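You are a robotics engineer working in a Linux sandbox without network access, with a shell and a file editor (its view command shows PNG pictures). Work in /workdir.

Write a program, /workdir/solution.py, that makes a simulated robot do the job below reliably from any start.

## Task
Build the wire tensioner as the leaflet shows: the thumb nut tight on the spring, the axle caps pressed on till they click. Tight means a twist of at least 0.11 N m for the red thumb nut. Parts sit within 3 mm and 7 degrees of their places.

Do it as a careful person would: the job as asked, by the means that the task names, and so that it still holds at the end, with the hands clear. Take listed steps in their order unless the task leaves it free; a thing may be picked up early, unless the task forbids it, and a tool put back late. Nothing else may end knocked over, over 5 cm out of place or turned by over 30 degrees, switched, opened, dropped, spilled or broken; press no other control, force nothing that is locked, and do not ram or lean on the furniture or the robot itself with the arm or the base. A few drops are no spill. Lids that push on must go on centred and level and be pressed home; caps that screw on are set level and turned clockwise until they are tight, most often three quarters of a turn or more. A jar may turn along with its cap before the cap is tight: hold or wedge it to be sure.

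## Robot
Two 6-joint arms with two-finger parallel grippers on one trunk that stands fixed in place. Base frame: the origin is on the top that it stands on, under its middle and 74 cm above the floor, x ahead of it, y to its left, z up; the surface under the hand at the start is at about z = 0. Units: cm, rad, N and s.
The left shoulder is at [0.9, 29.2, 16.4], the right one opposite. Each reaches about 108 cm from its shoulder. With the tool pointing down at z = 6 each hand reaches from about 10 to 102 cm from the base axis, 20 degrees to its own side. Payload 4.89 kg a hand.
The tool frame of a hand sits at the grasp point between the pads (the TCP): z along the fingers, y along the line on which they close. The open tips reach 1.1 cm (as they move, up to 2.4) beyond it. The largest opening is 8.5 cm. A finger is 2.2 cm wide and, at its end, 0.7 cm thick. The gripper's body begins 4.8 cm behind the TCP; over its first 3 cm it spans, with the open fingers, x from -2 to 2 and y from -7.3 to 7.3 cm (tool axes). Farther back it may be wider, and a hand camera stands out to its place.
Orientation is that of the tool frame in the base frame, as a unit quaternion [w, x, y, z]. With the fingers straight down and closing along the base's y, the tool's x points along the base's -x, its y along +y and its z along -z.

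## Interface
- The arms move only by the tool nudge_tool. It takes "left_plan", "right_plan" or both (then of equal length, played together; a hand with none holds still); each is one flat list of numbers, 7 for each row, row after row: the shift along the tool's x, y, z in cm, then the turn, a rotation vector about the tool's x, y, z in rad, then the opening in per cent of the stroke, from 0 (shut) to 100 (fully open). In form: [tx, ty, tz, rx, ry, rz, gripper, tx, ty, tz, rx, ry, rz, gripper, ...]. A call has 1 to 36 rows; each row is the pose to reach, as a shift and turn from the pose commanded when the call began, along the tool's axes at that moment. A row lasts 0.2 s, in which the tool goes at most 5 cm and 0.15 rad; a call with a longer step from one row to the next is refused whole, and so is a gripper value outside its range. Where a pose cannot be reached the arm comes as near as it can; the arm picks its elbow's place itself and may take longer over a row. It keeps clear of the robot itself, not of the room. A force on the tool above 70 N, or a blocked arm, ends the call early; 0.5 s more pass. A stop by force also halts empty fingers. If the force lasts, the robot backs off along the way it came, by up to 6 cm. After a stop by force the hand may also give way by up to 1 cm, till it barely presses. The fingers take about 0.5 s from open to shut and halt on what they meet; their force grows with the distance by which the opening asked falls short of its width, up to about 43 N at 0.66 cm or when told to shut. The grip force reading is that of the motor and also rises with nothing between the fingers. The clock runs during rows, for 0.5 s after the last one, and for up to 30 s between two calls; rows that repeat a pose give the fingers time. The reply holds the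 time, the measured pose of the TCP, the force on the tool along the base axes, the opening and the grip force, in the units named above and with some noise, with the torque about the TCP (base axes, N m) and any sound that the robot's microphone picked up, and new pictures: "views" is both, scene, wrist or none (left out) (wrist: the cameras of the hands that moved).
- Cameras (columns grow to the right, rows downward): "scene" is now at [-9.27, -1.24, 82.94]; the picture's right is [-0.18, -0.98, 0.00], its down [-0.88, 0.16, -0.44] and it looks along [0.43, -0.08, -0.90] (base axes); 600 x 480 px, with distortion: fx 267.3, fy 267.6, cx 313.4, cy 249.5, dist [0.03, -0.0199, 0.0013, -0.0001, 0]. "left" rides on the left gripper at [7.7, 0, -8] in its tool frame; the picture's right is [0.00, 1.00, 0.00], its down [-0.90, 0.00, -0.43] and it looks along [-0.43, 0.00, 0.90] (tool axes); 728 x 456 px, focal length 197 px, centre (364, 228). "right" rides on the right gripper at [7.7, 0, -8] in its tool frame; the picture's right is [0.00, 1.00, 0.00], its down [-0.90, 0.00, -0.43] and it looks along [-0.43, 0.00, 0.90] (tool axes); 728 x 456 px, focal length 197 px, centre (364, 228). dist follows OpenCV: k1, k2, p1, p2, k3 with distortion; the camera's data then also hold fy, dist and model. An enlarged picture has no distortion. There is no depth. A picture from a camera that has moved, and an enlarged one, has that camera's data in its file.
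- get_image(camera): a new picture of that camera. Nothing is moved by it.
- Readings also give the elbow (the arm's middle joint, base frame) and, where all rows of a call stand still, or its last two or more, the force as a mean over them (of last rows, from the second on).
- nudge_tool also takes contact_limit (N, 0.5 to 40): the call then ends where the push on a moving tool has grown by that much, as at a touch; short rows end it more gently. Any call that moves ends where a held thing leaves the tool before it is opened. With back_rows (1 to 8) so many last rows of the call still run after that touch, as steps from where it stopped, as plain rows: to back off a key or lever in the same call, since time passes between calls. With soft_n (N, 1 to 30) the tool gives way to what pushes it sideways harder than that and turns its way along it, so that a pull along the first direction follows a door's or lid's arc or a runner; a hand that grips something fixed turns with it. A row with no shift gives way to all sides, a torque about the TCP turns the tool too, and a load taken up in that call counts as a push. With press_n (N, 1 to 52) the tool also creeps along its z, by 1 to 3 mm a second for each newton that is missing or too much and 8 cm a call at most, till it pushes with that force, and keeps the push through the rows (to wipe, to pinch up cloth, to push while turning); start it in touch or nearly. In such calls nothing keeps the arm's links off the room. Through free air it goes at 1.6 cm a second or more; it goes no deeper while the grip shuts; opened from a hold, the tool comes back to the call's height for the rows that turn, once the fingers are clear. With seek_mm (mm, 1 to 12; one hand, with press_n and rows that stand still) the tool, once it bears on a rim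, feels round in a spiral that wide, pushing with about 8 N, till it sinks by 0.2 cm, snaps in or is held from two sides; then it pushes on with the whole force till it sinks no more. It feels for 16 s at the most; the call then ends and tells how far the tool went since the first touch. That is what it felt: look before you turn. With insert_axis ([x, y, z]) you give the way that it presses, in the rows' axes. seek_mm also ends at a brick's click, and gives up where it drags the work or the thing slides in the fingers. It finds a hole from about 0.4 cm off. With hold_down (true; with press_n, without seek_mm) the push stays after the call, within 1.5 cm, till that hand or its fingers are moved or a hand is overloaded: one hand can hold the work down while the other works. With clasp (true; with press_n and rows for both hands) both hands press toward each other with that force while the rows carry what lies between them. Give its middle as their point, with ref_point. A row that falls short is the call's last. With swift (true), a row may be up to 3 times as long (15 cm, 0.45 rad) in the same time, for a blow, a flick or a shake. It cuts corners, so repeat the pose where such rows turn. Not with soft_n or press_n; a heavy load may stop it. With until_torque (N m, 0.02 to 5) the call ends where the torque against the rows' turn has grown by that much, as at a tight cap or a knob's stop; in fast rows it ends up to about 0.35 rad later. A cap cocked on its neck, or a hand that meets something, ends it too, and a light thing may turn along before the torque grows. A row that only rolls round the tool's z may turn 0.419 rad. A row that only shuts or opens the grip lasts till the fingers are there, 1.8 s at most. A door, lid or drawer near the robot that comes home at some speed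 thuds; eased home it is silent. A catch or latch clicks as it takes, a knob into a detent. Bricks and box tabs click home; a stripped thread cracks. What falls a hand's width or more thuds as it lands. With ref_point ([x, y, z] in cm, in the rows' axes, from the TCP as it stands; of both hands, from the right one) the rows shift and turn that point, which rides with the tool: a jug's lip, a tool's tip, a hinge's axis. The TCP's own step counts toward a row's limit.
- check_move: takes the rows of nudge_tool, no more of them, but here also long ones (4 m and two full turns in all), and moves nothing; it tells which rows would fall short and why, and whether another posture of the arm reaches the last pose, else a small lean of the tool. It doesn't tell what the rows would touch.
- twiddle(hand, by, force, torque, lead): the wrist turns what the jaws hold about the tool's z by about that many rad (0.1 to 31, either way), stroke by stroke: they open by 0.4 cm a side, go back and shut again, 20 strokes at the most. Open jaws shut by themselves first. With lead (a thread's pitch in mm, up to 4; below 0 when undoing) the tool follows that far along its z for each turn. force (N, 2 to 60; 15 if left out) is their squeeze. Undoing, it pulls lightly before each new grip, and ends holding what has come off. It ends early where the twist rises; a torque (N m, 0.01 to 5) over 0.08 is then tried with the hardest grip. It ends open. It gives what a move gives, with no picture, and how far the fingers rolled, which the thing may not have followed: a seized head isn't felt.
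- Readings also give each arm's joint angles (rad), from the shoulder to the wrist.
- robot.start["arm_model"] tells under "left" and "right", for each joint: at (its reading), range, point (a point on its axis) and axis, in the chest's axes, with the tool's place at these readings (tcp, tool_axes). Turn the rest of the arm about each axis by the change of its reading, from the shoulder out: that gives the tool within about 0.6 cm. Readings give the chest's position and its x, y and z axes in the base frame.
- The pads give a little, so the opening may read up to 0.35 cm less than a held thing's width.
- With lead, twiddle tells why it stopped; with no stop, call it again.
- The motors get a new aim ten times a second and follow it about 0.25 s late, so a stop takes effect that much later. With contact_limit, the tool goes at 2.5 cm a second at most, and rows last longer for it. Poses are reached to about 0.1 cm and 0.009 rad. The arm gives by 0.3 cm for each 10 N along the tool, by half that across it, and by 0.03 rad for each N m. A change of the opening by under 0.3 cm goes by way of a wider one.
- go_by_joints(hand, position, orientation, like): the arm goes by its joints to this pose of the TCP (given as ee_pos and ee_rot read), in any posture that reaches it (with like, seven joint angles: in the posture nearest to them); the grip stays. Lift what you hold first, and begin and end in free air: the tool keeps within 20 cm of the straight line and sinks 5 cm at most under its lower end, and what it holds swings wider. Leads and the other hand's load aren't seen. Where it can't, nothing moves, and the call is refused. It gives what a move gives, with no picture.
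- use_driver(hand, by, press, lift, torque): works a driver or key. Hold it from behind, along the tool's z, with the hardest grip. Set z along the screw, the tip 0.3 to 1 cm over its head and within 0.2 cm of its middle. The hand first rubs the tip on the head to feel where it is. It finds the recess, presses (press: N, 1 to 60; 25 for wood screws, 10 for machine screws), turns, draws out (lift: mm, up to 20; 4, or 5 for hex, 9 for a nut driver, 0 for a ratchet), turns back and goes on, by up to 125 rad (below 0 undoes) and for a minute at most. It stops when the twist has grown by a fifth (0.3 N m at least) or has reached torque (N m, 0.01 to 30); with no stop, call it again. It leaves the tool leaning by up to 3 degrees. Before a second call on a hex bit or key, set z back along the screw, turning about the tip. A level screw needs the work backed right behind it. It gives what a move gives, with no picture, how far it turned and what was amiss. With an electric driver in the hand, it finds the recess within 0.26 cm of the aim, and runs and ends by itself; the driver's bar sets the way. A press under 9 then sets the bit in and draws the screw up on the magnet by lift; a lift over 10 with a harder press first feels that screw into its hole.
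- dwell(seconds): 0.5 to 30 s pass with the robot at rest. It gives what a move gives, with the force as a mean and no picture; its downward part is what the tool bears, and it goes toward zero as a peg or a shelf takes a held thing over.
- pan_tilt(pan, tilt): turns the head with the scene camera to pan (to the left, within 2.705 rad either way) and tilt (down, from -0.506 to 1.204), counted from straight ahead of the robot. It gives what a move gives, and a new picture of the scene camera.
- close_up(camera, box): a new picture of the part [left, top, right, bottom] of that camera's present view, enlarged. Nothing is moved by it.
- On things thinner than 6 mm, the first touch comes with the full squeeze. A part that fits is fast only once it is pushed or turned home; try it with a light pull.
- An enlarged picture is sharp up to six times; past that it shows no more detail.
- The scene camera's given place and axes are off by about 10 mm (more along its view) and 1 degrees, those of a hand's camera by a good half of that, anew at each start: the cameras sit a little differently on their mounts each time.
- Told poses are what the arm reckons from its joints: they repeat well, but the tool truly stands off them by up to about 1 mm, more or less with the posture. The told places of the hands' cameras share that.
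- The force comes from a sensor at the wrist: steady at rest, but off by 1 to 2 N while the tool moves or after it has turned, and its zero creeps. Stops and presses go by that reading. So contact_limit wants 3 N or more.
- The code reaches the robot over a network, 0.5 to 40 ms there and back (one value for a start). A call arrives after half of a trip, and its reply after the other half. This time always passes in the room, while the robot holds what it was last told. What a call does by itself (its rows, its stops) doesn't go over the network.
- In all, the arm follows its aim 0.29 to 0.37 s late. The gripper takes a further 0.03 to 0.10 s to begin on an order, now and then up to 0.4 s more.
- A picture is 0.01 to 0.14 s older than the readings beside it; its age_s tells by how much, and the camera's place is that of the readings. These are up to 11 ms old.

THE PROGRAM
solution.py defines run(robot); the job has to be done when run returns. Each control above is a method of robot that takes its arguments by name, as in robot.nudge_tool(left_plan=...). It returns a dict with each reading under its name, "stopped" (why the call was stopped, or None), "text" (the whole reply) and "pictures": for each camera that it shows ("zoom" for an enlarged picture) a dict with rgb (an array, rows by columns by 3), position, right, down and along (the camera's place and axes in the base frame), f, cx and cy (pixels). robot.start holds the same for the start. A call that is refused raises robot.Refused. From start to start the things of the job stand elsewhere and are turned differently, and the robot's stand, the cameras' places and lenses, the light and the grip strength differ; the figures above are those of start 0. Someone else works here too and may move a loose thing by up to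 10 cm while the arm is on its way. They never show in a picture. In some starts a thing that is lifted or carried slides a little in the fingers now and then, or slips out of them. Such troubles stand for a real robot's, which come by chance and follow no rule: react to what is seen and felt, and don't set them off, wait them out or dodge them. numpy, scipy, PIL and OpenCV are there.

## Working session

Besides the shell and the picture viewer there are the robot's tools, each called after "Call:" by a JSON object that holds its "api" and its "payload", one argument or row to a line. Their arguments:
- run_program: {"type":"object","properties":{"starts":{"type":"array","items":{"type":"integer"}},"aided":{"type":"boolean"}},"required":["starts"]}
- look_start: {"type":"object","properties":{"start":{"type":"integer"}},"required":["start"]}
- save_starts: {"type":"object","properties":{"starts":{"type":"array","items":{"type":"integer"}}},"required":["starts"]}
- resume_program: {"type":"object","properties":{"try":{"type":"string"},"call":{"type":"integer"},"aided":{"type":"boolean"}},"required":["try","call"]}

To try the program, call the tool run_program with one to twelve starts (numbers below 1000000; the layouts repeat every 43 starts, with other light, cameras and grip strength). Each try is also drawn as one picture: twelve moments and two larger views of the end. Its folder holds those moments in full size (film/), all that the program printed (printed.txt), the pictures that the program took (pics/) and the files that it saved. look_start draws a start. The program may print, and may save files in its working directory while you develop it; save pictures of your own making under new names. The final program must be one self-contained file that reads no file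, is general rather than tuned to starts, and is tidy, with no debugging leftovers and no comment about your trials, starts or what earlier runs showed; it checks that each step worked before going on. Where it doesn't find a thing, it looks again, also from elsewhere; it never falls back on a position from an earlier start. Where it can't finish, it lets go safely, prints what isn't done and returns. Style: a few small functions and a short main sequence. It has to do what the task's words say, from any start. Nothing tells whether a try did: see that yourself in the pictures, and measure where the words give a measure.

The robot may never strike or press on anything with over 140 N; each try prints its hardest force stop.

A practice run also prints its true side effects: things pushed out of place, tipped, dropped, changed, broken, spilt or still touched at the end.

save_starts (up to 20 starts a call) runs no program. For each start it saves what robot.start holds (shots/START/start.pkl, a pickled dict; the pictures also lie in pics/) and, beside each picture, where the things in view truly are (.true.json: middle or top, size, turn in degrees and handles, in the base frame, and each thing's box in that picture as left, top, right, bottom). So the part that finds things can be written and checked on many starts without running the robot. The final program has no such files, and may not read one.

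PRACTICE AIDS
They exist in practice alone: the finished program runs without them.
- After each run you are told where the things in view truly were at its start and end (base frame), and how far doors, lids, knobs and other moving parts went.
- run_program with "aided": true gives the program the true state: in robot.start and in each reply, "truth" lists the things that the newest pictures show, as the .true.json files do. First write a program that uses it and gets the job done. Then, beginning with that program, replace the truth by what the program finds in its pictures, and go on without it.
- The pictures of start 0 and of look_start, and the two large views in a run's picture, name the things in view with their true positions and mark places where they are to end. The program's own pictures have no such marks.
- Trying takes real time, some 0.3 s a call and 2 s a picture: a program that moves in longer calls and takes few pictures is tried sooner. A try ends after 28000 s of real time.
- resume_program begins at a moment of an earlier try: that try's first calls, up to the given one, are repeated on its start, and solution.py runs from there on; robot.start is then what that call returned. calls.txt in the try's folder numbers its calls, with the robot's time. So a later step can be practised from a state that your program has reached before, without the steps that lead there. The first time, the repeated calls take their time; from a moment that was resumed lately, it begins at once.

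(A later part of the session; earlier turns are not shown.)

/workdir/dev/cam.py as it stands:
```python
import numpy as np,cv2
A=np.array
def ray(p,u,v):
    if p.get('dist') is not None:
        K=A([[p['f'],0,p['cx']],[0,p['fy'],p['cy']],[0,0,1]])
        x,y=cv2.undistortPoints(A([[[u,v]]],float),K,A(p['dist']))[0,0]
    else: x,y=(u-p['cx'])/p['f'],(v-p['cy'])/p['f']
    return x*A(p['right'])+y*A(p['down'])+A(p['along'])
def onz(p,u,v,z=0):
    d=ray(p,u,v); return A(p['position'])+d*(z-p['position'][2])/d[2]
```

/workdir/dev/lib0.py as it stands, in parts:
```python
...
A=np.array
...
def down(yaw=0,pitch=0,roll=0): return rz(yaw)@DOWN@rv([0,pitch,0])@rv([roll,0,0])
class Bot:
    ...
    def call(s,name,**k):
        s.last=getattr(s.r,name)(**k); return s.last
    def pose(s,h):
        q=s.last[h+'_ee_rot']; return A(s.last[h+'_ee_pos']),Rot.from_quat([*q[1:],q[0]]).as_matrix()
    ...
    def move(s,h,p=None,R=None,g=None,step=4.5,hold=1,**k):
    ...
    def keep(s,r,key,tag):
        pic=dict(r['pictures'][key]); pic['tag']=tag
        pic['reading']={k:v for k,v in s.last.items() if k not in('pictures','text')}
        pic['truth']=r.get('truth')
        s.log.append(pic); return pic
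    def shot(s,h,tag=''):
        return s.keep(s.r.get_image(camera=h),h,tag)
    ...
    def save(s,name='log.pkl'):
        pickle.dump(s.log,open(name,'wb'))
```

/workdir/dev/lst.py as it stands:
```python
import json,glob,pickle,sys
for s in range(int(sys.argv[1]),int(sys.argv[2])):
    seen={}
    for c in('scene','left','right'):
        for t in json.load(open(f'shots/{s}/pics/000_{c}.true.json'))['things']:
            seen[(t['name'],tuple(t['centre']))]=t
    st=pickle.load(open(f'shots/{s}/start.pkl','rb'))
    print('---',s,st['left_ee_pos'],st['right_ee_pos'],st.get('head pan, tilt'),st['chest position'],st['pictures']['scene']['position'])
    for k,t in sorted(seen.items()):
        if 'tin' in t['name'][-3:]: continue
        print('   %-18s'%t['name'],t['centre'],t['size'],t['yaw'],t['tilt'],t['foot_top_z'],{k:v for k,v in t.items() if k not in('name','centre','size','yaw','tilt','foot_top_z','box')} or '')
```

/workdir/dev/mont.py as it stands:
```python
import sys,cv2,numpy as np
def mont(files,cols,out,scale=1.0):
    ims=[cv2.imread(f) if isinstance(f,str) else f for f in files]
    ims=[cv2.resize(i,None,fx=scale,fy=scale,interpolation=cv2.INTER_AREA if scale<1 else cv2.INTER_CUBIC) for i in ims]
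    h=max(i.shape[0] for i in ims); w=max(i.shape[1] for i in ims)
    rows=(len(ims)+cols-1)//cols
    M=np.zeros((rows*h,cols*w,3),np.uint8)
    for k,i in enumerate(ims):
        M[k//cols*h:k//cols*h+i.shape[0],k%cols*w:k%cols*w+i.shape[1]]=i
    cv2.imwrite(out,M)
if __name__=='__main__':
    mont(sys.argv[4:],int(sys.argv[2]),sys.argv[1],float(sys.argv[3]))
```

Call:
{"api": "run_program", "payload": {
  "starts": [0],
  "aided": true
}}

```text
start 0: the program ran to its end; ended at 92 s after 56 calls; force stops 0; side effects: pressed on window side with the arm or base; picture: runs/004_start0/film.png
truly, at the start (base frame, cm): felt pad middle [25.3, 31.4, 1.3], turned -178.0 degrees; felt pad middle [14.8, 30.5, 0.9], turned 4.0 degrees; pressure disc middle [48.1, 27.7, 0.6], turned -47.0 degrees; brake spring middle [38.2, 2.9, 0.9], turned 117.0 degrees; large wire pulley middle [16.5, -27.9, 1.2], turned 49.0 degrees; small wire pulley middle [21.8, -16.5, 1.4], turned 126.0 degrees; wire guide middle [27.7, -21.6, 2.6], turned 92.0 degrees; red thumb nut middle [16.9, 4.6, 0.7], turned 128.0 degrees; tensioner leaflet middle [53.1, -2.6, 13.3], turned -97.0 degrees; grease tin middle [66.0, -51.0, 3.0], turned -78.0 degrees; flux tin middle [59.0, -59.0, 1.8], turned -78.0 degrees; pulley board middle [25.9, -20.9, 1.1], turned -91.0 degrees; tensioner plate middle [27.0, -1.0, 4.1], turned -90.0 degrees
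truly, at the end (base frame, cm): felt pad middle [25.3, 31.4, 1.3], turned -178.0 degrees; felt pad middle [14.8, 30.5, 0.9], turned 4.0 degrees; pressure disc middle [48.1, 27.7, 0.6], turned -47.0 degrees; brake spring middle [38.2, 2.9, 0.9], turned 117.0 degrees; large wire pulley middle [16.5, -27.9, 1.2], turned 49.0 degrees; small wire pulley middle [21.8, -16.5, 1.4], turned 126.0 degrees; wire guide middle [27.7, -21.6, 2.6], turned 92.0 degrees; red thumb nut middle [16.9, 4.6, 0.7], turned 128.0 degrees; axle cap middle [20.1, -38.7, 0.8], turned 71.0 degrees; axle cap middle [23.6, -38.8, 0.8], turned -38.0 degrees; brake board middle [25.3, 21.9, 0.8], turned -86.0 degrees; tensioner leaflet middle [53.1, -2.6, 13.3], turned -97.0 degrees; tensioner plate middle [27.0, -1.0, 4.1], turned -90.0 degrees; varnish tin middle [64.0, 52.0, 6.0], turned -78.0 degrees; flux tin middle [59.0, -59.0, 1.8], turned -78.0 degrees
ioner plate', 'centre': [27.0, -1.0, 4.1], 'size': [16.0, 10.0, 8.2], 'yaw': -90.0, 'tilt': 0, 'foot_top_z': [0.0, 8.2]}, {'name': 'varnish tin', 'centre': [64.0, 52.0, 6.0], 'size': [10.0, 10.0, 12.0], 'yaw': -78.0, 'tilt': 0, 'foot_top_z': [0.0, 12.0]}, {'name': 'flux tin', 'centre': [59.0, -59.0, 1.8], 'size': [5.6, 5.6, 3.5], 'yaw': -78.0, 'tilt': 0, 'foot_top_z': [0.0, 3.5]}], 'pictures': {}}
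{'stopped': None, 'text': "left hand would fall short: row 1 (row 1: the arm would meet the robot's body; short by 2.0 cm and 0.0 rad; no clear posture reaches the last pose from here)", 'left hand would fall short': "row 1 (row 1: the arm would meet the robot's body; short by 2.0 cm and 0.0 rad; no clear posture reaches the last pose from here)", 'truth': [{'name': 'felt pad', 'centre': [25.3, 31.4, 1.3], 'size': [3.4, 3.4, 0.9], 'yaw': -178.0, 'tilt': 0, 'foot_top_z': [0.8, 1.7]}, {'name': 'felt pad', 'centre': [14.8, 30.5, 0.9], 'size': [3.4, 3.4, 0.9], 'yaw': 4.0, 'tilt': 15, 'foot_top_z': [0.0, 1.8]}, {'name': 'pressure disc', 'centre': [48.1, 27.7, 0.6], 'size': [3.6, 3.6, 1.2], 'yaw': -47.0, 'tilt': 0, 'foot_top_z': [0.0, 1.2]}, {'name': 'brake spring', 'centre': [38.2, 2.9, 0.9], 'size': [1.4, 1.4, 1.8], 'yaw': 117.0, 'tilt': 0, 'foot_top_z': [0.0, 1.8]}, {'name': 'large wire pulley', 'centre': [16.5, -27.9, 1.2], 'size': [4.4, 4.4, 1.2], 'yaw': 49.0, 'tilt': 16, 'foot_top_z': [-0.3, 2.6]}, {'name': 'small wire pulley', 'centre': [21.8, -16.5, 1.4], 'size': [3.0, 3.0, 1.2], 'yaw': 126.0, 'tilt': 0, 'foot_top_z': [0.8, 2.0]}, {'name': 'wire guide', 'centre': [27.7, -21.6, 2.6], 'size': [1.0, 2.0, 3.6], 'yaw': 92.0, 'tilt': 0, 'foot_top_z': [0.8, 4.4]}, {'name': 'red thumb nut', 'centre': [16.9, 4.6, 0.7], 'size': [2.4, 2.4, 1.3], 'yaw': 128.0, 'tilt': 0, 'foot_top_z': [0.0, 1.3]}, {'name': 'brake board', 'centre': [25.3, 21.9, 0.8], 'size': [20.0, 17.0, 1.6], 'yaw': -86.0, 'tilt': 0, 'foot_top_z': [0.0, 1.6]}, {'name': 'tensioner leaflet', 'centre': [53.1, -2.6, 13.3], 'size': [42.0, 19.3, 26.5], 'yaw': -97.0, 'tilt': 0, 'foot_top_z': [0.0, 26.5]}, {'name': 'tensioner plate', 'centre': [27.0, -1.0, 4.1], 'size': [16.0, 10.0, 8.2], 'yaw': -90.0, 'tilt': 0, 'foot_top_z':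 [0.0, 8.2]}, {'name': 'varnish tin', 'centre': [64.0, 52.0, 6.0], 'size': [10.0, 10.0, 12.0], 'yaw': -78.0, 'tilt': 0, 'foot_top_z': [0.0, 12.0]}, {'name': 'flux tin', 'centre': [59.0, -59.0, 1.8], 'size': [5.6, 5.6, 3.5], 'yaw': -78.0, 'tilt': 0, 'foot_top_z': [0.0, 3.5]}], 'pictures': {}}
```

```bash
cd /workdir/runs/004_start0; cut -c1-260 printed.txt; cd pics; ls *.png | tr '\n' ' '; python3 /workdir/dev/mont.py /workdir/dev/a.png 2 0.85 $(ls *left.png | sed -n '2,4p;10p')
```

```text
move left [55.53  7.85 40.  ] err [-0.02  0.02  0.04] [0. 0. 0.] F [-0.2, 0.2, -0.3] gap 8.51 0.2 None t 1.3
move right [ 52.7  -39.41  40.  ] err [-0.03  0.02  0.02] [-0.    -0.002  0.   ] F [0.5, -0.6, -0.3] gap 8.51 0.0 None t 2.9
move right [ 40 -45  40] err [ 0.    0.07 -0.06] [0. 0. 0.] F [1.0, -1.2, 0.6] gap 8.51 0.1 None t 4.5
move left [30 15 40] err [ 0.03  0.06 -0.05] [0. 0. 0.] F [0.3, 0.1, 0.2] gap 8.51 0.1 None t 6.5
move left [25 15 22] err [-0.04  0.    0.01] [0. 0. 0.] F [0.3, 0.0, 0.0] gap 8.51 0.0 None t 8.3
move left [25 15 22] err [ 0.08 -0.03 -0.01] [-0.     0.003  0.003] F [-0.7, 1.1, 3.6] gap 8.51 0.2 None t 11.4
move left [22 10 16] err [ 0.   -0.01  0.02] [-0.004 -0.002 -0.002] F [-0.9, 2.0, 5.2] gap 8.51 0.1 None t 14.2
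move left [14 18 16] err [ 1.34 -1.38  0.01] [ 0.     0.002 -0.199] F [-0.4, 1.2, 3.9] gap 8.51 0.1 None t 16.4
move left [ 2 14 16] err [ 1.031e+01  2.080e+00 -1.000e-02] [ 0.    -0.002 -0.151] F [-0.3, 1.4, 3.6] gap 8.51 0.1 None t 17.4
move left [14 14 16] err [-0.69  1.81  0.3 ] [-0.368  0.033 -0.093] F [0.4, 1.9, 4.3] gap 8.51 0.1 stopped in row 3 (left hand): the arm was blocked (forearm on something outside); the commanded pose is now the measured one t 18.8
move left [27 14 16] err [-13.32   1.8    0.44] [-0.31  -0.27  -1.605] F [-0.7, 1.5, 3.6] gap 8.51 0.1 stopped in row 2 (left hand): the arm was blocked (forearm on something outside); the commanded pose is now the measured one t 19.7
move left [38.  20.   3.5] err [-23.85  -4.17  12.85] [-0.302 -0.269 -1.582] F [-1.0, 0.9, 3.7] gap 8.51 0.0 stopped in row 2 (left hand): the arm was blocked (forearm on something outside); the commanded pose is now the measured one t 20.6
move left [38.  20.   0.5] err [-2.43 -0.43  1.61] [ 0.001  0.001 -0.   ] F [0.4, 0.1, 0.5] gap 8.51 0.3 stopped in row 13 (left hand): the force on the tool changed by as much as was asked; the commanded pose now lies on the row's line, as far along as the to
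TIP 100 8.51 [35.55, 19.57, 2.11] [0.4, -0.1, 0.2]
move left [38 20  4] err [-0.01  0.05  0.04] [0. 0. 0.] F [-0.1, -0.2, -0.2] gap 8.51 0.1 None t 52.3
move left [38.  20.   3.5] err [ 0.   -0.01 -0.01] [ 0.    -0.004  0.   ] F [0.7, -1.2, -3.6] gap 6.44 0.0 None t 56.1
move left [38.  20.   0.5] err [ 0.02 -0.01  1.27] [0. 0. 0.] F [0.1, -0.2, 0.6] gap 6.44 0.0 stopped in row 11 (left hand): the force on the tool changed by as much as was asked; the commanded pose now lies on the row's line, as far along as the tool got t 58
TIP 75 6.44 [38.01, 20.0, 1.77] [0.3, -0.1, 0.3]
move left [38 20  4] err [0.01 0.   0.01] [ 0.    -0.002  0.   ] F [0.1, 0.0, -0.3] gap 6.44 0.1 None t 60.8
move left [38.  20.   3.5] err [ 0.01  0.01 -0.01] [0.002 0.004 0.   ] F [0.1, 0.0, 0.0] gap 4.72 0.0 None t 62.4
move left [38.  20.   0.5] err [0.02 0.01 1.64] [-0.002  0.     0.   ] F [0.1, 0.0, 0.6] gap 4.72 0.0 stopped in row 9 (left hand): the force on the tool changed by as much as was asked; the commanded pose now lies on the row's line, as far along as the tool g
TIP 55 4.72 [38.02, 20.0, 2.14] [0.1, 0.1, 0.5]
move left [38 20  4] err [-0.05 -0.11 -0.04] [ 0.002 -0.    -0.   ] F [0.1, 0.2, -0.4] gap 4.72 0.2 None t 66.8
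move left [38.  20.   3.5] err [0.   0.08 0.04] [0.002 0.004 0.   ] F [-0.1, 0.0, 0.2] gap 3.43 0.0 None t 68.4
move left [38.  20.   0.5] err [0.01 0.03 1.83] [-0.002  0.     0.   ] F [0.1, 0.2, 0.8] gap 3.43 0.0 stopped in row 8 (left hand): the force on the tool changed by as much as was asked; the commanded pose now lies on the row's line, as far along as the tool g
TIP 40 3.43 [38.01, 20.02, 2.33] [0.3, 0.3, 0.3]
move left [38 20  4] err [ 0.04  0.01 -0.06] [0. 0. 0.] F [0.0, -0.1, -0.2] gap 3.43 0.0 None t 72.7
move left [38.  20.   3.5] err [-0.08  0.03  0.04] [ 0.    -0.006  0.   ] F [-0.1, -0.1, -0.1] gap 2.11 0.0 None t 74.3
move left [38.  20.   0.5] err [0.02 0.01 1.91] [0.    0.002 0.   ] F [0.6, 0.0, 0.8] gap 2.11 0.0 stopped in row 8 (left hand): the force on the tool changed by as much as was asked; the commanded pose now lies on the row's line, as far along as the tool got 
TIP 25 2.11 [38.01, 20.01, 2.41] [0.2, 0.1, 0.4]
move left [38 20  4] err [0.   0.02 0.02] [0. 0. 0.] F [0.0, 0.2, -0.4] gap 2.11 0.0 None t 78.5
move left [38.  20.   3.5] err [-0.02 -0.08 -0.02] [0.    0.004 0.   ] F [-0.1, 0.3, 0.5] gap 1.06 0.0 None t 80.2
move left [38.  20.   0.5] err [ 0.01 -0.01  1.92] [0. 0. 0.] F [0.3, -0.5, 0.6] gap 1.06 0.1 stopped in row 8 (left hand): the force on the tool changed by as much as was asked; the commanded pose now lies on the row's line, as far along as the tool got t 82.
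TIP 12 1.06 [38.01, 19.99, 2.42] [-0.1, -0.5, 0.1]
move left [38 20  4] err [-0.02 -0.01  0.01] [0. 0. 0.] F [0.6, 0.0, -0.9] gap 1.06 0.1 None t 84.3
move left [38.  20.   3.5] err [-0.04  0.02  0.02] [ 0.    -0.004  0.   ] F [0.5, -0.2, -0.6] gap 0.0 30.6 None t 85.9
move left [38.  20.   0.5] err [-0.03 -0.01  1.86] [0. 0. 0.] F [-0.2, 0.0, 1.0] gap 0.0 31.1 stopped in row 8 (left hand): the force on the tool changed by as much as was asked; the commanded pose now lies on the row's line, as far along as the tool got t 88.
TIP 0 0.0 [37.97, 19.99, 2.36] [-0.3, 0.0, 0.4]
move left [38 20  4] err [ 0.03 -0.01 -0.02] [0. 0. 0.] F [-0.2, -0.2, -0.6] gap 0.0 31.2 None t 90.0
move left [38 20 20] err [ 0.03  0.12 -0.01] [0.    0.006 0.   ] F [-0.3, -0.1, -0.6] gap 8.51 0.1 None t 91.6
{'stopped': None, 'text': 'every row is in reach', 'every row is in reach': '', 'truth': [{'name': 'felt pad', 'centre': [25.3, 31.4, 1.3], 'size': [3.4, 3.4, 0.9], 'yaw': -178.0, 'tilt': 0, 'foot_top_z': [0.8, 1.7]}, {'name': 'felt pad', 'centre': [14.8, 30.5
{'stopped': None, 'text': "left hand would fall short: row 1 (row 1: the arm would meet the robot's body; short by 11.0 cm and 0.0 rad; no clear posture reaches the last pose from here; it does with the tool turned by [0.524, 0.0, 0.0] rad about the base axes)
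{'stopped': None, 'text': "left hand would fall short: row 1 (row 1: the arm would meet the robot's body; short by 2.0 cm and 0.0 rad; no clear posture reaches the last pose from here)", 'left hand would fall short': "row 1 (row 1: the arm would meet the robot
000_left.png 000_right.png 000_scene.png 010_left.png 013_left.png 018_left.png 032_left.png 038_left.png 044_left.png 050_left.png 056_left.png 062_left.png 
```

View /workdir/dev/a.png

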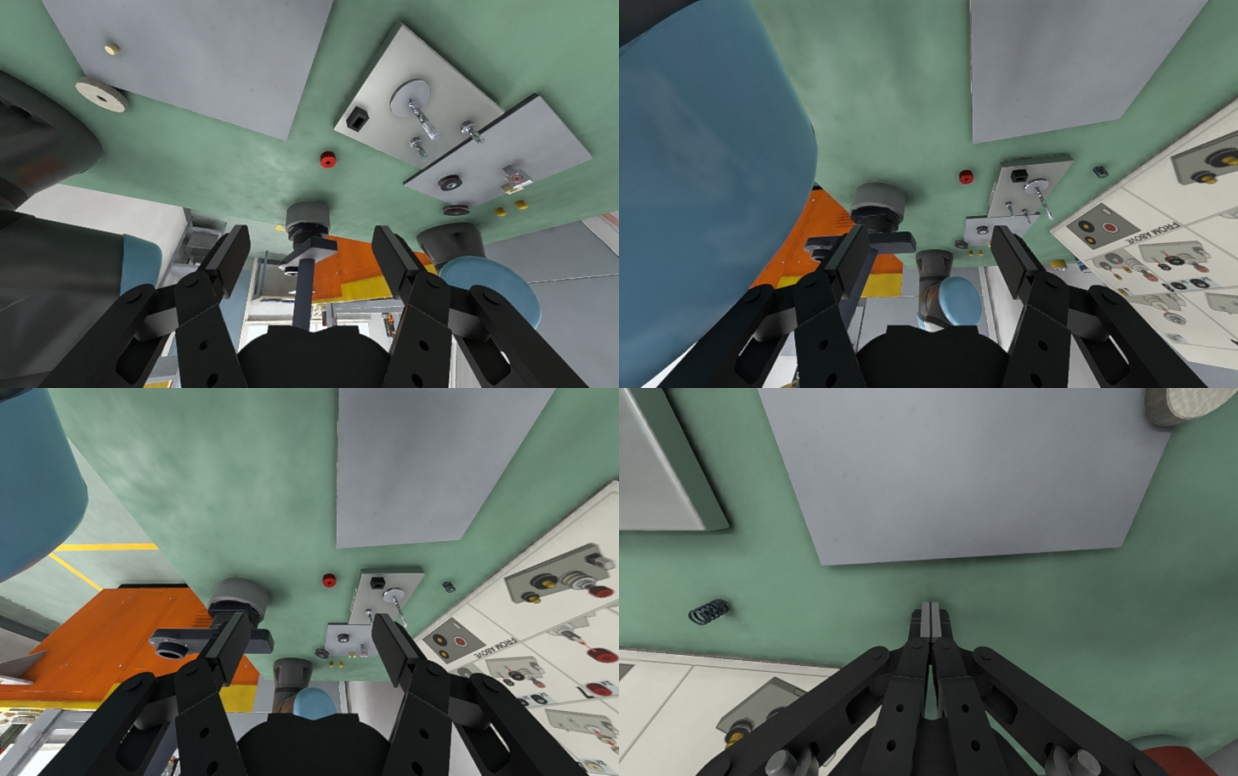

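```bash
cd /workdir
python3 - <<'E'
import pickle,sys,numpy as np
sys.path.insert(0,'dev')
from cam import *
L=pickle.load(open('runs/004_start0/log.pkl','rb'))
for p in L[:3]:
    r=p['reading']; print(p['tag'],r['left_ee_pos'],r['left_elbow'],r['left_joint angles'],p['position'])
import json
for s in range(20):
    T={}
    for c in('scene','left','right'):
        for t in json.load(open(f'shots/{s}/pics/000_{c}.true.json'))['things']: T[t['name']]=t['centre']
    print(s,T.get('tensioner plate'),T.get('grease tin'),T.get('varnish tin'),T.get('tensioner leaflet'))
E
```

```text
mast [22.0, 9.99, 16.02] [-2.71, 45.19, 57.91] [0.431, -0.22, 0.0, 2.248, 1.693, 1.19, -2.335] [31.59 14.52 19.31]
mast [12.31, 16.08, 15.99] [-33.02, 45.99, 32.72] [0.12, -1.176, 0.0, 2.628, 1.436, 1.072, -1.604] [13.9  26.55 19.31]
gap100 [14.15, 15.83, 16.35] [-26.71, 53.5, 40.99] [0.358, -0.953, 0.0, 2.604, 1.756, 1.223, -1.223] [14.56 25.88 21.06]
0 [27.0, -1.0, 4.1] [66.0, -51.0, 3.0] None [53.1, -2.6, 13.3]
1 None [56.0, -51.0, 3.0] None [43.5, 1.2, 13.3]
2 None [66.0, -51.0, 3.0] [64.0, 52.0, 6.0] [53.8, 0.3, 13.3]
3 None [66.0, -51.0, 3.0] None [53.0, 0.4, 13.3]
4 [22.0, -6.0, 4.1] None None [47.6, -3.0, 13.3]
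5 [27.0, -1.0, 4.1] [66.0, -51.0, 3.0] None [50.7, 0.1, 13.3]
6 [27.0, 9.0, 4.1] [66.0, -41.0, 3.0] None [51.0, 8.3, 13.3]
7 [27.0, -1.0, 4.1] [66.0, -51.0, 3.0] None [51.9, 1.1, 13.3]
8 None [66.0, -51.0, 3.0] [64.0, 52.0, 6.0] [53.5, -0.3, 13.3]
9 None [66.0, -51.0, 3.0] [64.0, 52.0, 6.0] [50.8, -0.9, 13.3]
10 None [61.0, -46.0, 3.0] [59.0, 57.0, 6.0] [45.7, 6.6, 13.3]
11 None [66.0, -46.0, 3.0] [64.0, 57.0, 6.0] [52.5, 3.1, 13.3]
12 [27.0, -1.0, 4.1] [66.0, -51.0, 3.0] [64.0, 52.0, 6.0] [51.6, -1.1, 13.3]
13 None [61.0, -56.0, 3.0] [59.0, 47.0, 6.0] [46.0, -6.1, 13.3]
14 [27.0, 9.0, 4.1] None [64.0, 62.0, 6.0] [53.2, 9.9, 13.3]
15 [27.0, 4.0, 4.1] [66.0, -46.0, 3.0] None [51.7, 1.6, 13.3]
16 [27.0, 9.0, 4.1] [66.0, -41.0, 3.0] [64.0, 62.0, 6.0] [51.0, 9.0, 13.3]
17 [27.0, 9.0, 4.1] [66.0, -41.0, 3.0] [64.0, 62.0, 6.0] [53.6, 7.0, 13.3]
18 None [66.0, -56.0, 3.0] [64.0, 47.0, 6.0] [51.6, -6.6, 13.3]
19 None [66.0, -51.0, 3.0] None [51.8, -2.1, 13.3]
```

View /workdir/runs/004_start0/film.png

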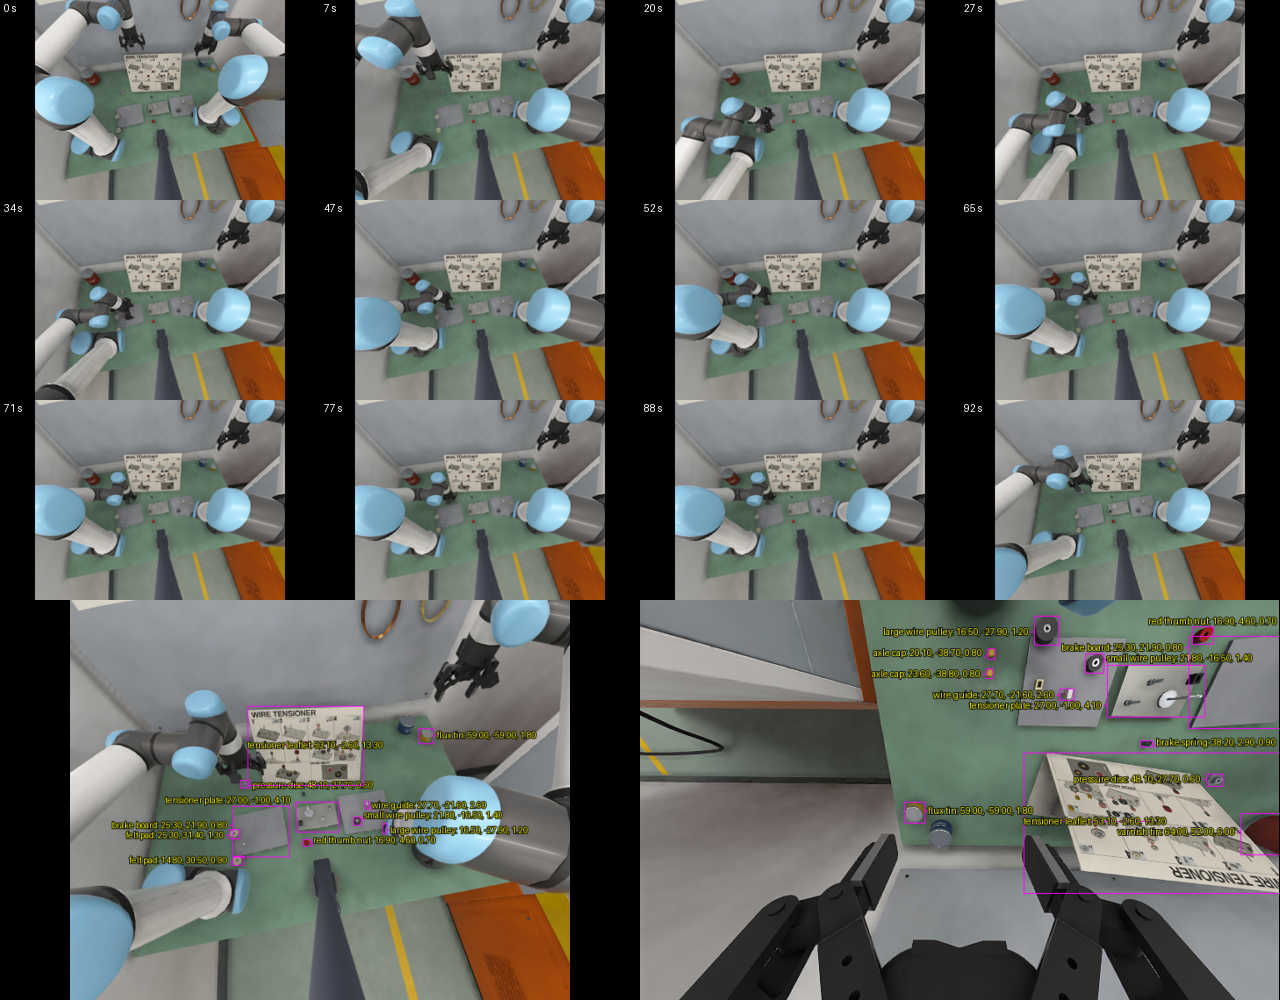

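```bash
cd /workdir; cat > dev/t3.py <<'E'
def run(robot):
    b=Bot(robot)
    for pan,tilt in ((1.2,0.1),(-1.2,0.1),(0,0.0),(2.3,0.2),(-2.3,0.2)):
        b.keep(b.call('pan_tilt',pan=pan,tilt=tilt),'scene','room')
    b.call('pan_tilt',pan=0,tilt=1.15)
    for h,s in(('left',1),('right',-1)):
        p,R=b.pose(h); b.move(h,[p[0],p[1],42])
        for a,r,z in [(0,40,50),(0,30,62),(0,22,68),(-.4,22,68),(-.8,22,68),(-1.2,22,68),(-1.6,22,68),(-1.8,22,68)]:
            p=A([6+r*np.cos(a)+13.4*np.sin(a),s*(42+r*np.sin(a)-13.4*np.cos(a)),z])
            b.move(h,p,down(s*a)); print(b.last[h+'_joint angles'],b.last[h+'_elbow'])
    b.shot('scene');b.shot('left');b.shot('right')
    for a,r,z in [(-1.4,22,68),(-1,22,68),(-.7,30,60),(-.7,40,40)]:
        p=A([6+r*np.cos(a)+13.4*np.sin(a),s*(42+r*np.sin(a)-13.4*np.cos(a)),z])
        b.move(h,p,down(s*a))
    b.move(h,[20,0,25],down(1.5)); b.move(h,[16,0,16],down(np.pi-.05)); b.shot(h,'mast')
    b.move(h,[16,0,26],down(np.pi-.05,-.5)); b.shot(h,'mast')
    b.move(h,[14,6,22],down(2.2)); b.move(h,[8,-10,12],down(1.8)); b.shot(h,'mast')
    b.move(h,[4,-12,10],down(1.57,-.3)); b.shot(h,'mast')
    b.save()
E
cat dev/lib0.py dev/t3.py > solution.py
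```

```text
(no output)
```

Call:
{"api": "run_program", "payload": {
  "starts": [4]
}}

```text
start 4: the program ran to its end; ended at 65 s after 41 calls; force stops 0; side effects: none; picture: runs/005_start4/film.png
truly, at the start (base frame, cm): felt pad middle [11.3, -1.4, 0.5], turned 175.0 degrees; felt pad middle [-0.2, 21.7, 0.5], turned -173.0 degrees; pressure disc middle [9.5, 6.0, 0.6], turned 119.0 degrees; brake spring middle [24.3, 7.5, 1.7], turned 151.0 degrees; large wire pulley middle [30.8, -16.9, 1.2], turned -85.0 degrees; small wire pulley middle [7.1, -11.9, 0.6], turned 32.0 degrees; wire guide middle [18.1, -31.6, 2.6], turned -108.0 degrees; red thumb nut middle [31.0, 16.4, 1.5], turned -32.0 degrees; axle cap middle [32.0, -41.6, 0.8], turned -125.0 degrees; axle cap middle [24.8, -42.5, 0.8], turned 101.0 degrees; tensioner leaflet middle [47.6, -3.0, 13.3], turned -83.0 degrees; tensioner plate middle [22.0, -6.0, 4.1], turned -90.0 degrees; brake board middle [23.6, 17.3, 0.8], turned -84.0 degrees; pulley board middle [22.0, -27.5, 1.1], turned -90.0 degrees
truly, at the end (base frame, cm): felt pad middle [11.3, -1.4, 0.5], turned 175.0 degrees; felt pad middle [-0.2, 21.7, 0.5], turned -173.0 degrees; pressure disc middle [9.5, 6.0, 0.6], turned 119.0 degrees; brake spring middle [24.3, 7.5, 1.7], turned 151.0 degrees; large wire pulley middle [30.8, -16.9, 1.2], turned -85.0 degrees; small wire pulley middle [7.1, -11.9, 0.6], turned 32.0 degrees; red thumb nut middle [31.0, 16.4, 1.5], turned -32.0 degrees; axle cap middle [32.0, -41.6, 0.8], turned -125.0 degrees; axle cap middle [24.8, -42.5, 0.8], turned 101.0 degrees; tensioner plate middle [22.0, -6.0, 4.1], turned -90.0 degrees; pulley board middle [22.0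, -27.5, 1.1], turned -90.0 degrees; brake board middle [23.6, 17.3, 0.8], turned -84.0 degrees; tensioner leaflet middle [47.6, -3.0, 13.3], turned -83.0 degrees
0.03  0.02] [ 0.    -0.004 -0.002] F [0.2, -0.5, -0.8] gap 8.51 0.0 None t 36.9
[0.0, -0.178, 0.0, 0.955, 0.78, 1.571, 0.0] [-1.49, -41.29, 58.2]
move right [ 28.  -28.6  68. ] err [ 0.04 -0.08  0.02] [0.    0.002 0.008] F [0.3, -0.4, -0.4] gap 8.51 0.0 None t 38.4
[-0.003, -0.176, 0.0, 0.698, 0.518, 1.571, -0.01] [-1.49, -41.29, 58.2]
move right [ 21.05 -21.09  68.  ] err [0.   0.   0.03] [ 0.002  0.    -0.008] F [-0.6, -0.5, -0.3] gap 8.51 0.0 None t 39.9
[0.398, -0.178, 0.0, 0.698, 0.52, 1.569, 0.005] [-1.21, -44.29, 58.2]
move right [ 11.71 -16.88  68.  ] err [-0.01 -0.04 -0.01] [0.    0.004 0.006] F [-0.9, -0.7, -1.1] gap 8.51 0.1 None t 41.4
[0.794, -0.18, 0.0, 0.7, 0.52, 1.567, -0.01] [0.21, -46.91, 58.21]
move right [  1.48 -16.64  68.  ] err [ 0.04 -0.04  0.06] [-0.004 -0.001  0.001] F [-0.9, -0.8, -1.4] gap 8.51 0.1 None t 42.9
[1.201, -0.175, 0.0, 0.693, 0.517, 1.573, 0.0] [2.72, -48.6, 58.31]
move right [ -8.04 -20.4   68.  ] err [ 0.03  0.11 -0.09] [ 0.001 -0.001 -0.004] F [-1.3, -0.8, -1.6] gap 8.51 0.0 None t 44.4
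[1.6, -0.182, 0.0, 0.707, 0.529, 1.573, 0.005] [5.51, -49.71, 58.21]
move right [-12.05 -23.62  68.  ] err [-0.05 -0.07  0.02] [ 0.003 -0.002 -0.003] F [-1.4, -0.9, -1.9] gap 8.51 0.1 None t 45.7
[1.806, -0.178, 0.0, 0.7, 0.524, 1.574, 0.009] [7.1, -49.49, 58.19]
move right [ -3.47 -18.04  68.  ] err [-0.02  0.08 -0.04] [-0.001  0.007  0.007] F [-1.9, -1.2, -1.6] gap 8.51 0.1 None t 47.3
move right [  6.61 -16.25  68.  ] err [ 0.07 -0.05  0.03] [ 0.004 -0.003  0.002] F [-1.2, -0.6, -1.0] gap 8.51 0.0 None t 48.8
move right [ 20.31 -12.42  60.  ] err [-0.02 -0.07  0.02] [-0.004 -0.001 -0.002] F [-1.7, 0.0, -1.3] gap 8.51 0.1 None t 50.5
move right [27.96 -5.98 40.  ] err [ 0.03 -0.05  0.03] [-0.004 -0.001 -0.002] F [-1.1, -0.4, -0.3] gap 8.51 0.0 None t 52.4
move right [20  0 25] err [-0.02  0.13 -0.04] [ 0.003 -0.    -0.001] F [-1.8, -0.9, -1.3] gap 8.51 0.1 None t 54.4
move right [16  0 16] err [0.   0.05 0.09] [0.    0.006 0.   ] F [-1.8, -1.1, -2.0] gap 8.51 0.1 None t 57.7
move right [16  0 26] err [-0.07 -0.12 -0.04] [ 0.003 -0.007 -0.   ] F [-1.0, -0.7, -1.4] gap 8.51 0.0 None t 59.5
move right [14  6 22] err [ 0.02  0.07 -0.04] [ 0.001  0.002 -0.001] F [-2.2, -1.8, -1.9] gap 8.51 0.1 None t 62.0
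move right [  8 -10  12] err [ 0.03 -0.09  0.07] [-0.003 -0.     0.006] F [-1.9, -0.7, -1.8] gap 8.51 0.0 None t 63.9
move right [  4 -12  10] err [0.02 0.07 0.04] [ 0.001  0.    -0.002] F [-1.0, -0.2, -0.7] gap 8.51 0.1 None t 65.4
```

```bash
cd /workdir; python3 - <<'E'
import pickle,sys,cv2
sys.path.insert(0,'dev')
from mont import mont
L=pickle.load(open('runs/005_start4/log.pkl','rb'))
im=[cv2.cvtColor(p['rgb'],cv2.COLOR_RGB2BGR) for p in L]
mont(im[:6],3,'dev/a.png',0.65); mont(im[8:],2,'dev/b.png',0.9)
E
```

```text
(no output)
```

View /workdir/dev/a.png

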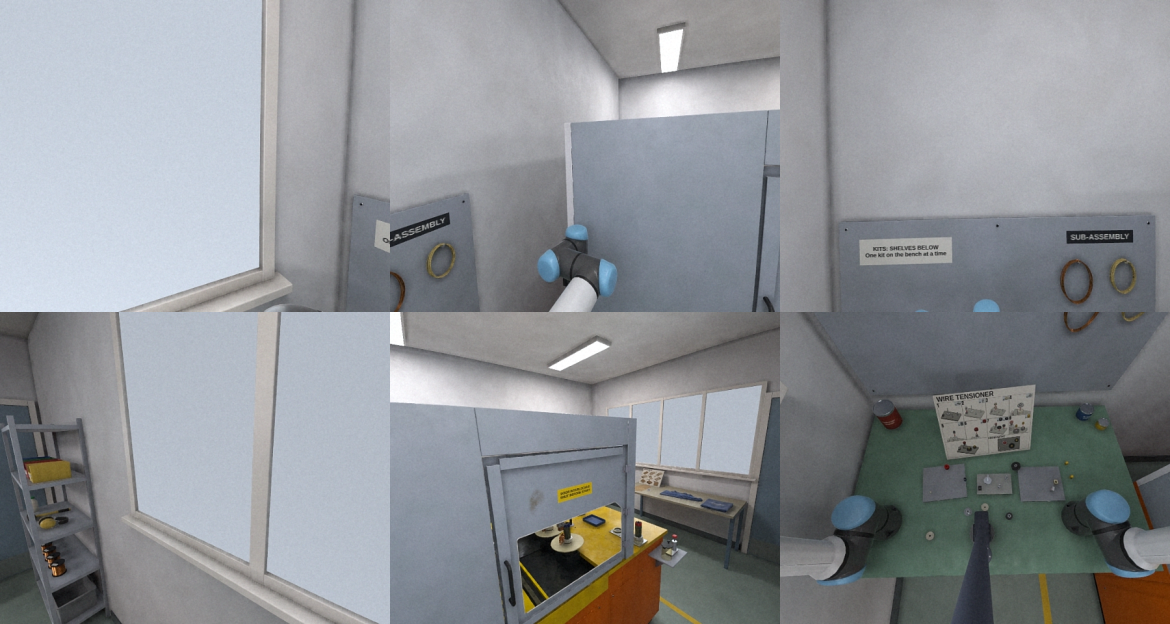

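View /workdir/dev/b.png

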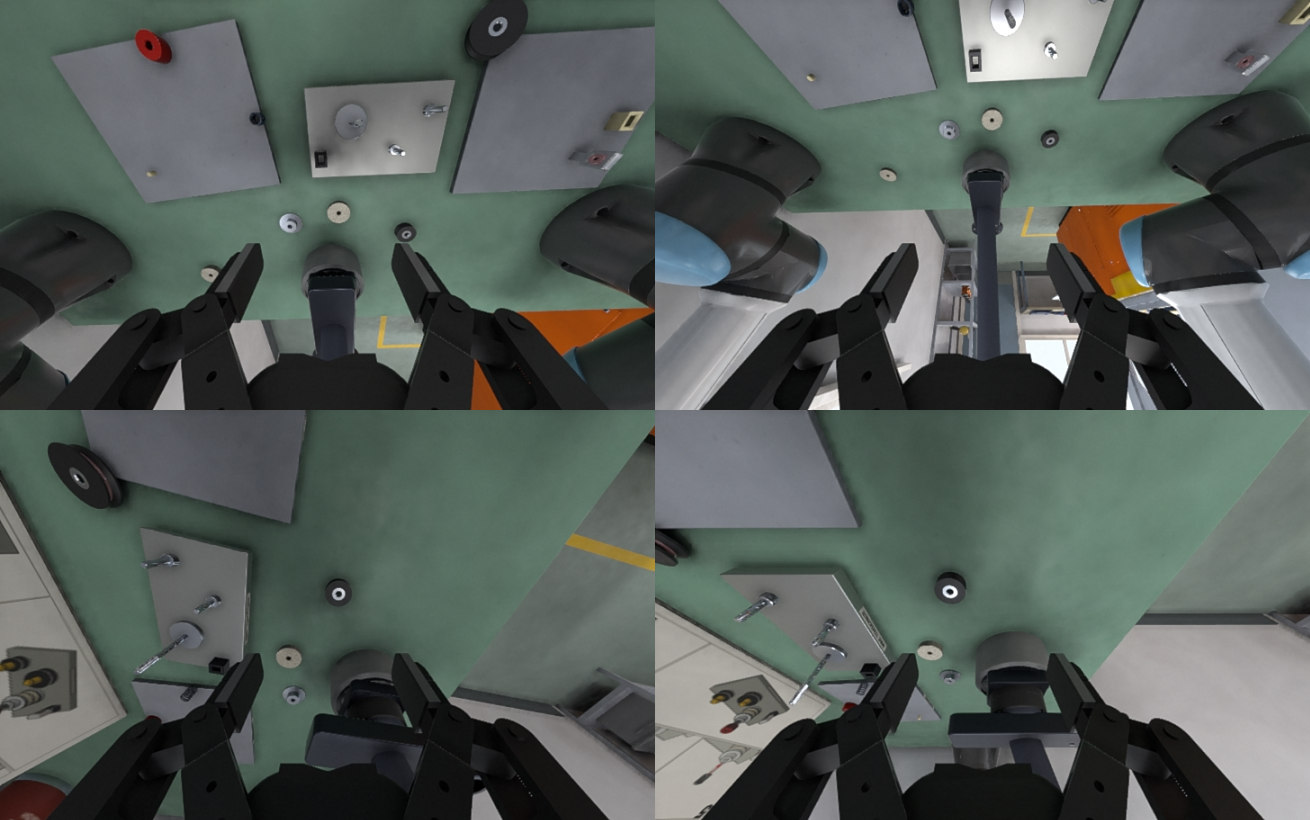

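```bash
cd /workdir; python3 - <<'E'
import pickle,sys,numpy as np
sys.path.insert(0,'dev')
from cam import *
from scipy.spatial.transform import Rotation as Rot
L=pickle.load(open('runs/005_start4/log.pkl','rb'))[8:]
def tri(obs):
    M=np.zeros((3,3));b=np.zeros(3)
    for k,u,v in obs:
        u=(u-655*(k%2))/.9; v=(v-410*(k//2))/.9
        d=ray(L[k],u,v); d/=np.linalg.norm(d); P=np.eye(3)-np.outer(d,d); M+=P;b+=P@L[k]['position']
    return np.linalg.solve(M,b).round(1)
print('bar top front right',tri([(0,355,291),(1,1004,181),(3,948,734)]))
print('bar top front left',tri([(0,309,291),(1,969,181)]))
for u,v in((302,262),(362,262),(332,241)): print(onz(L[0],u/.9,v/.9,0).round(1))
for u,v in((1075,734),(1012,740),(1040,740),(1025,765),(1052,765)):
    p=L[3];d=ray(p,(u-655)/.9,(v-410)/.9)
    print([ (p['position']+d*(y-p['position'][1])/d[1]).round(1) for y in(-2.5,0)])
for u,v in((977,350),(998,350),(976,240),(998,240)):
    p=L[1];d=ray(p,(u-655)/.9,v/.9)
    print([ (p['position']+d*(x-p['position'][0])/d[0]).round(1) for x in(-2,-6)])
print(onz(L[0],132/.9,262/.9,0))
# nominal camera mount
X=[]
for f,h in(('003_start0','left'),('004_start0','left'),('005_start4','right')):
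    for p in pickle.load(open(f'runs/{f}/log.pkl','rb')):
        r=p['reading'];q=r[h+'_ee_rot'];R=Rot.from_quat([*q[1:],q[0]]).as_matrix()
        d=R.T@(p['position']-r[h+'_ee_pos'])
        if np.linalg.norm(d)<12: X.append([*d,*(R.T@p['along']),*(R.T@p['right'])])
print(len(X),np.median(X,0).round(4),np.std(X,0).round(4))
E
```

```text
bar top front right [ 7.1 -2.7 10.9]
bar top front left [ 8.6  2.2 12.1]
[1.  5.4 0. ]
[ 0.5 -5.3  0. ]
[ 5.4 -0.2  0. ]
[array([-4.6, -2.5, 10.8]), array([-5.7,  0. , 10.2])]
[array([ 1.3, -2.5, 11.2]), array([ 0.9,  0. , 10.7])]
[array([-1.2, -2.5, 11.2]), array([-1.9,  0. , 10.7])]
[array([ 0.4, -2.5, 13. ]), array([-0. ,  0. , 12.7])]
[array([-1.8, -2.5, 13. ]), array([-2.6,  0. , 12.7])]
[array([-2. ,  1.5, 30.9]), array([-6. ,  1.8, 31.1])]
[array([-2. , -1.1, 30.8]), array([-6. , -1.2, 31.1])]
[array([-2.,  2., 16.]), array([-6. ,  2.3, 14.1])]
[array([-2. , -1.9, 16.1]), array([-6. , -2. , 14.2])]
[ 2.57714199 35.61967303  0.        ]
30 [ 7.6761e+00  1.1100e-02 -7.9685e+00 -4.2990e-01  1.0000e-04  9.0290e-01
  5.0000e-04  1.0000e+00  1.0000e-04] [0.0379 0.0433 0.0187 0.0009 0.0009 0.0004 0.0008 0.     0.0008]
```

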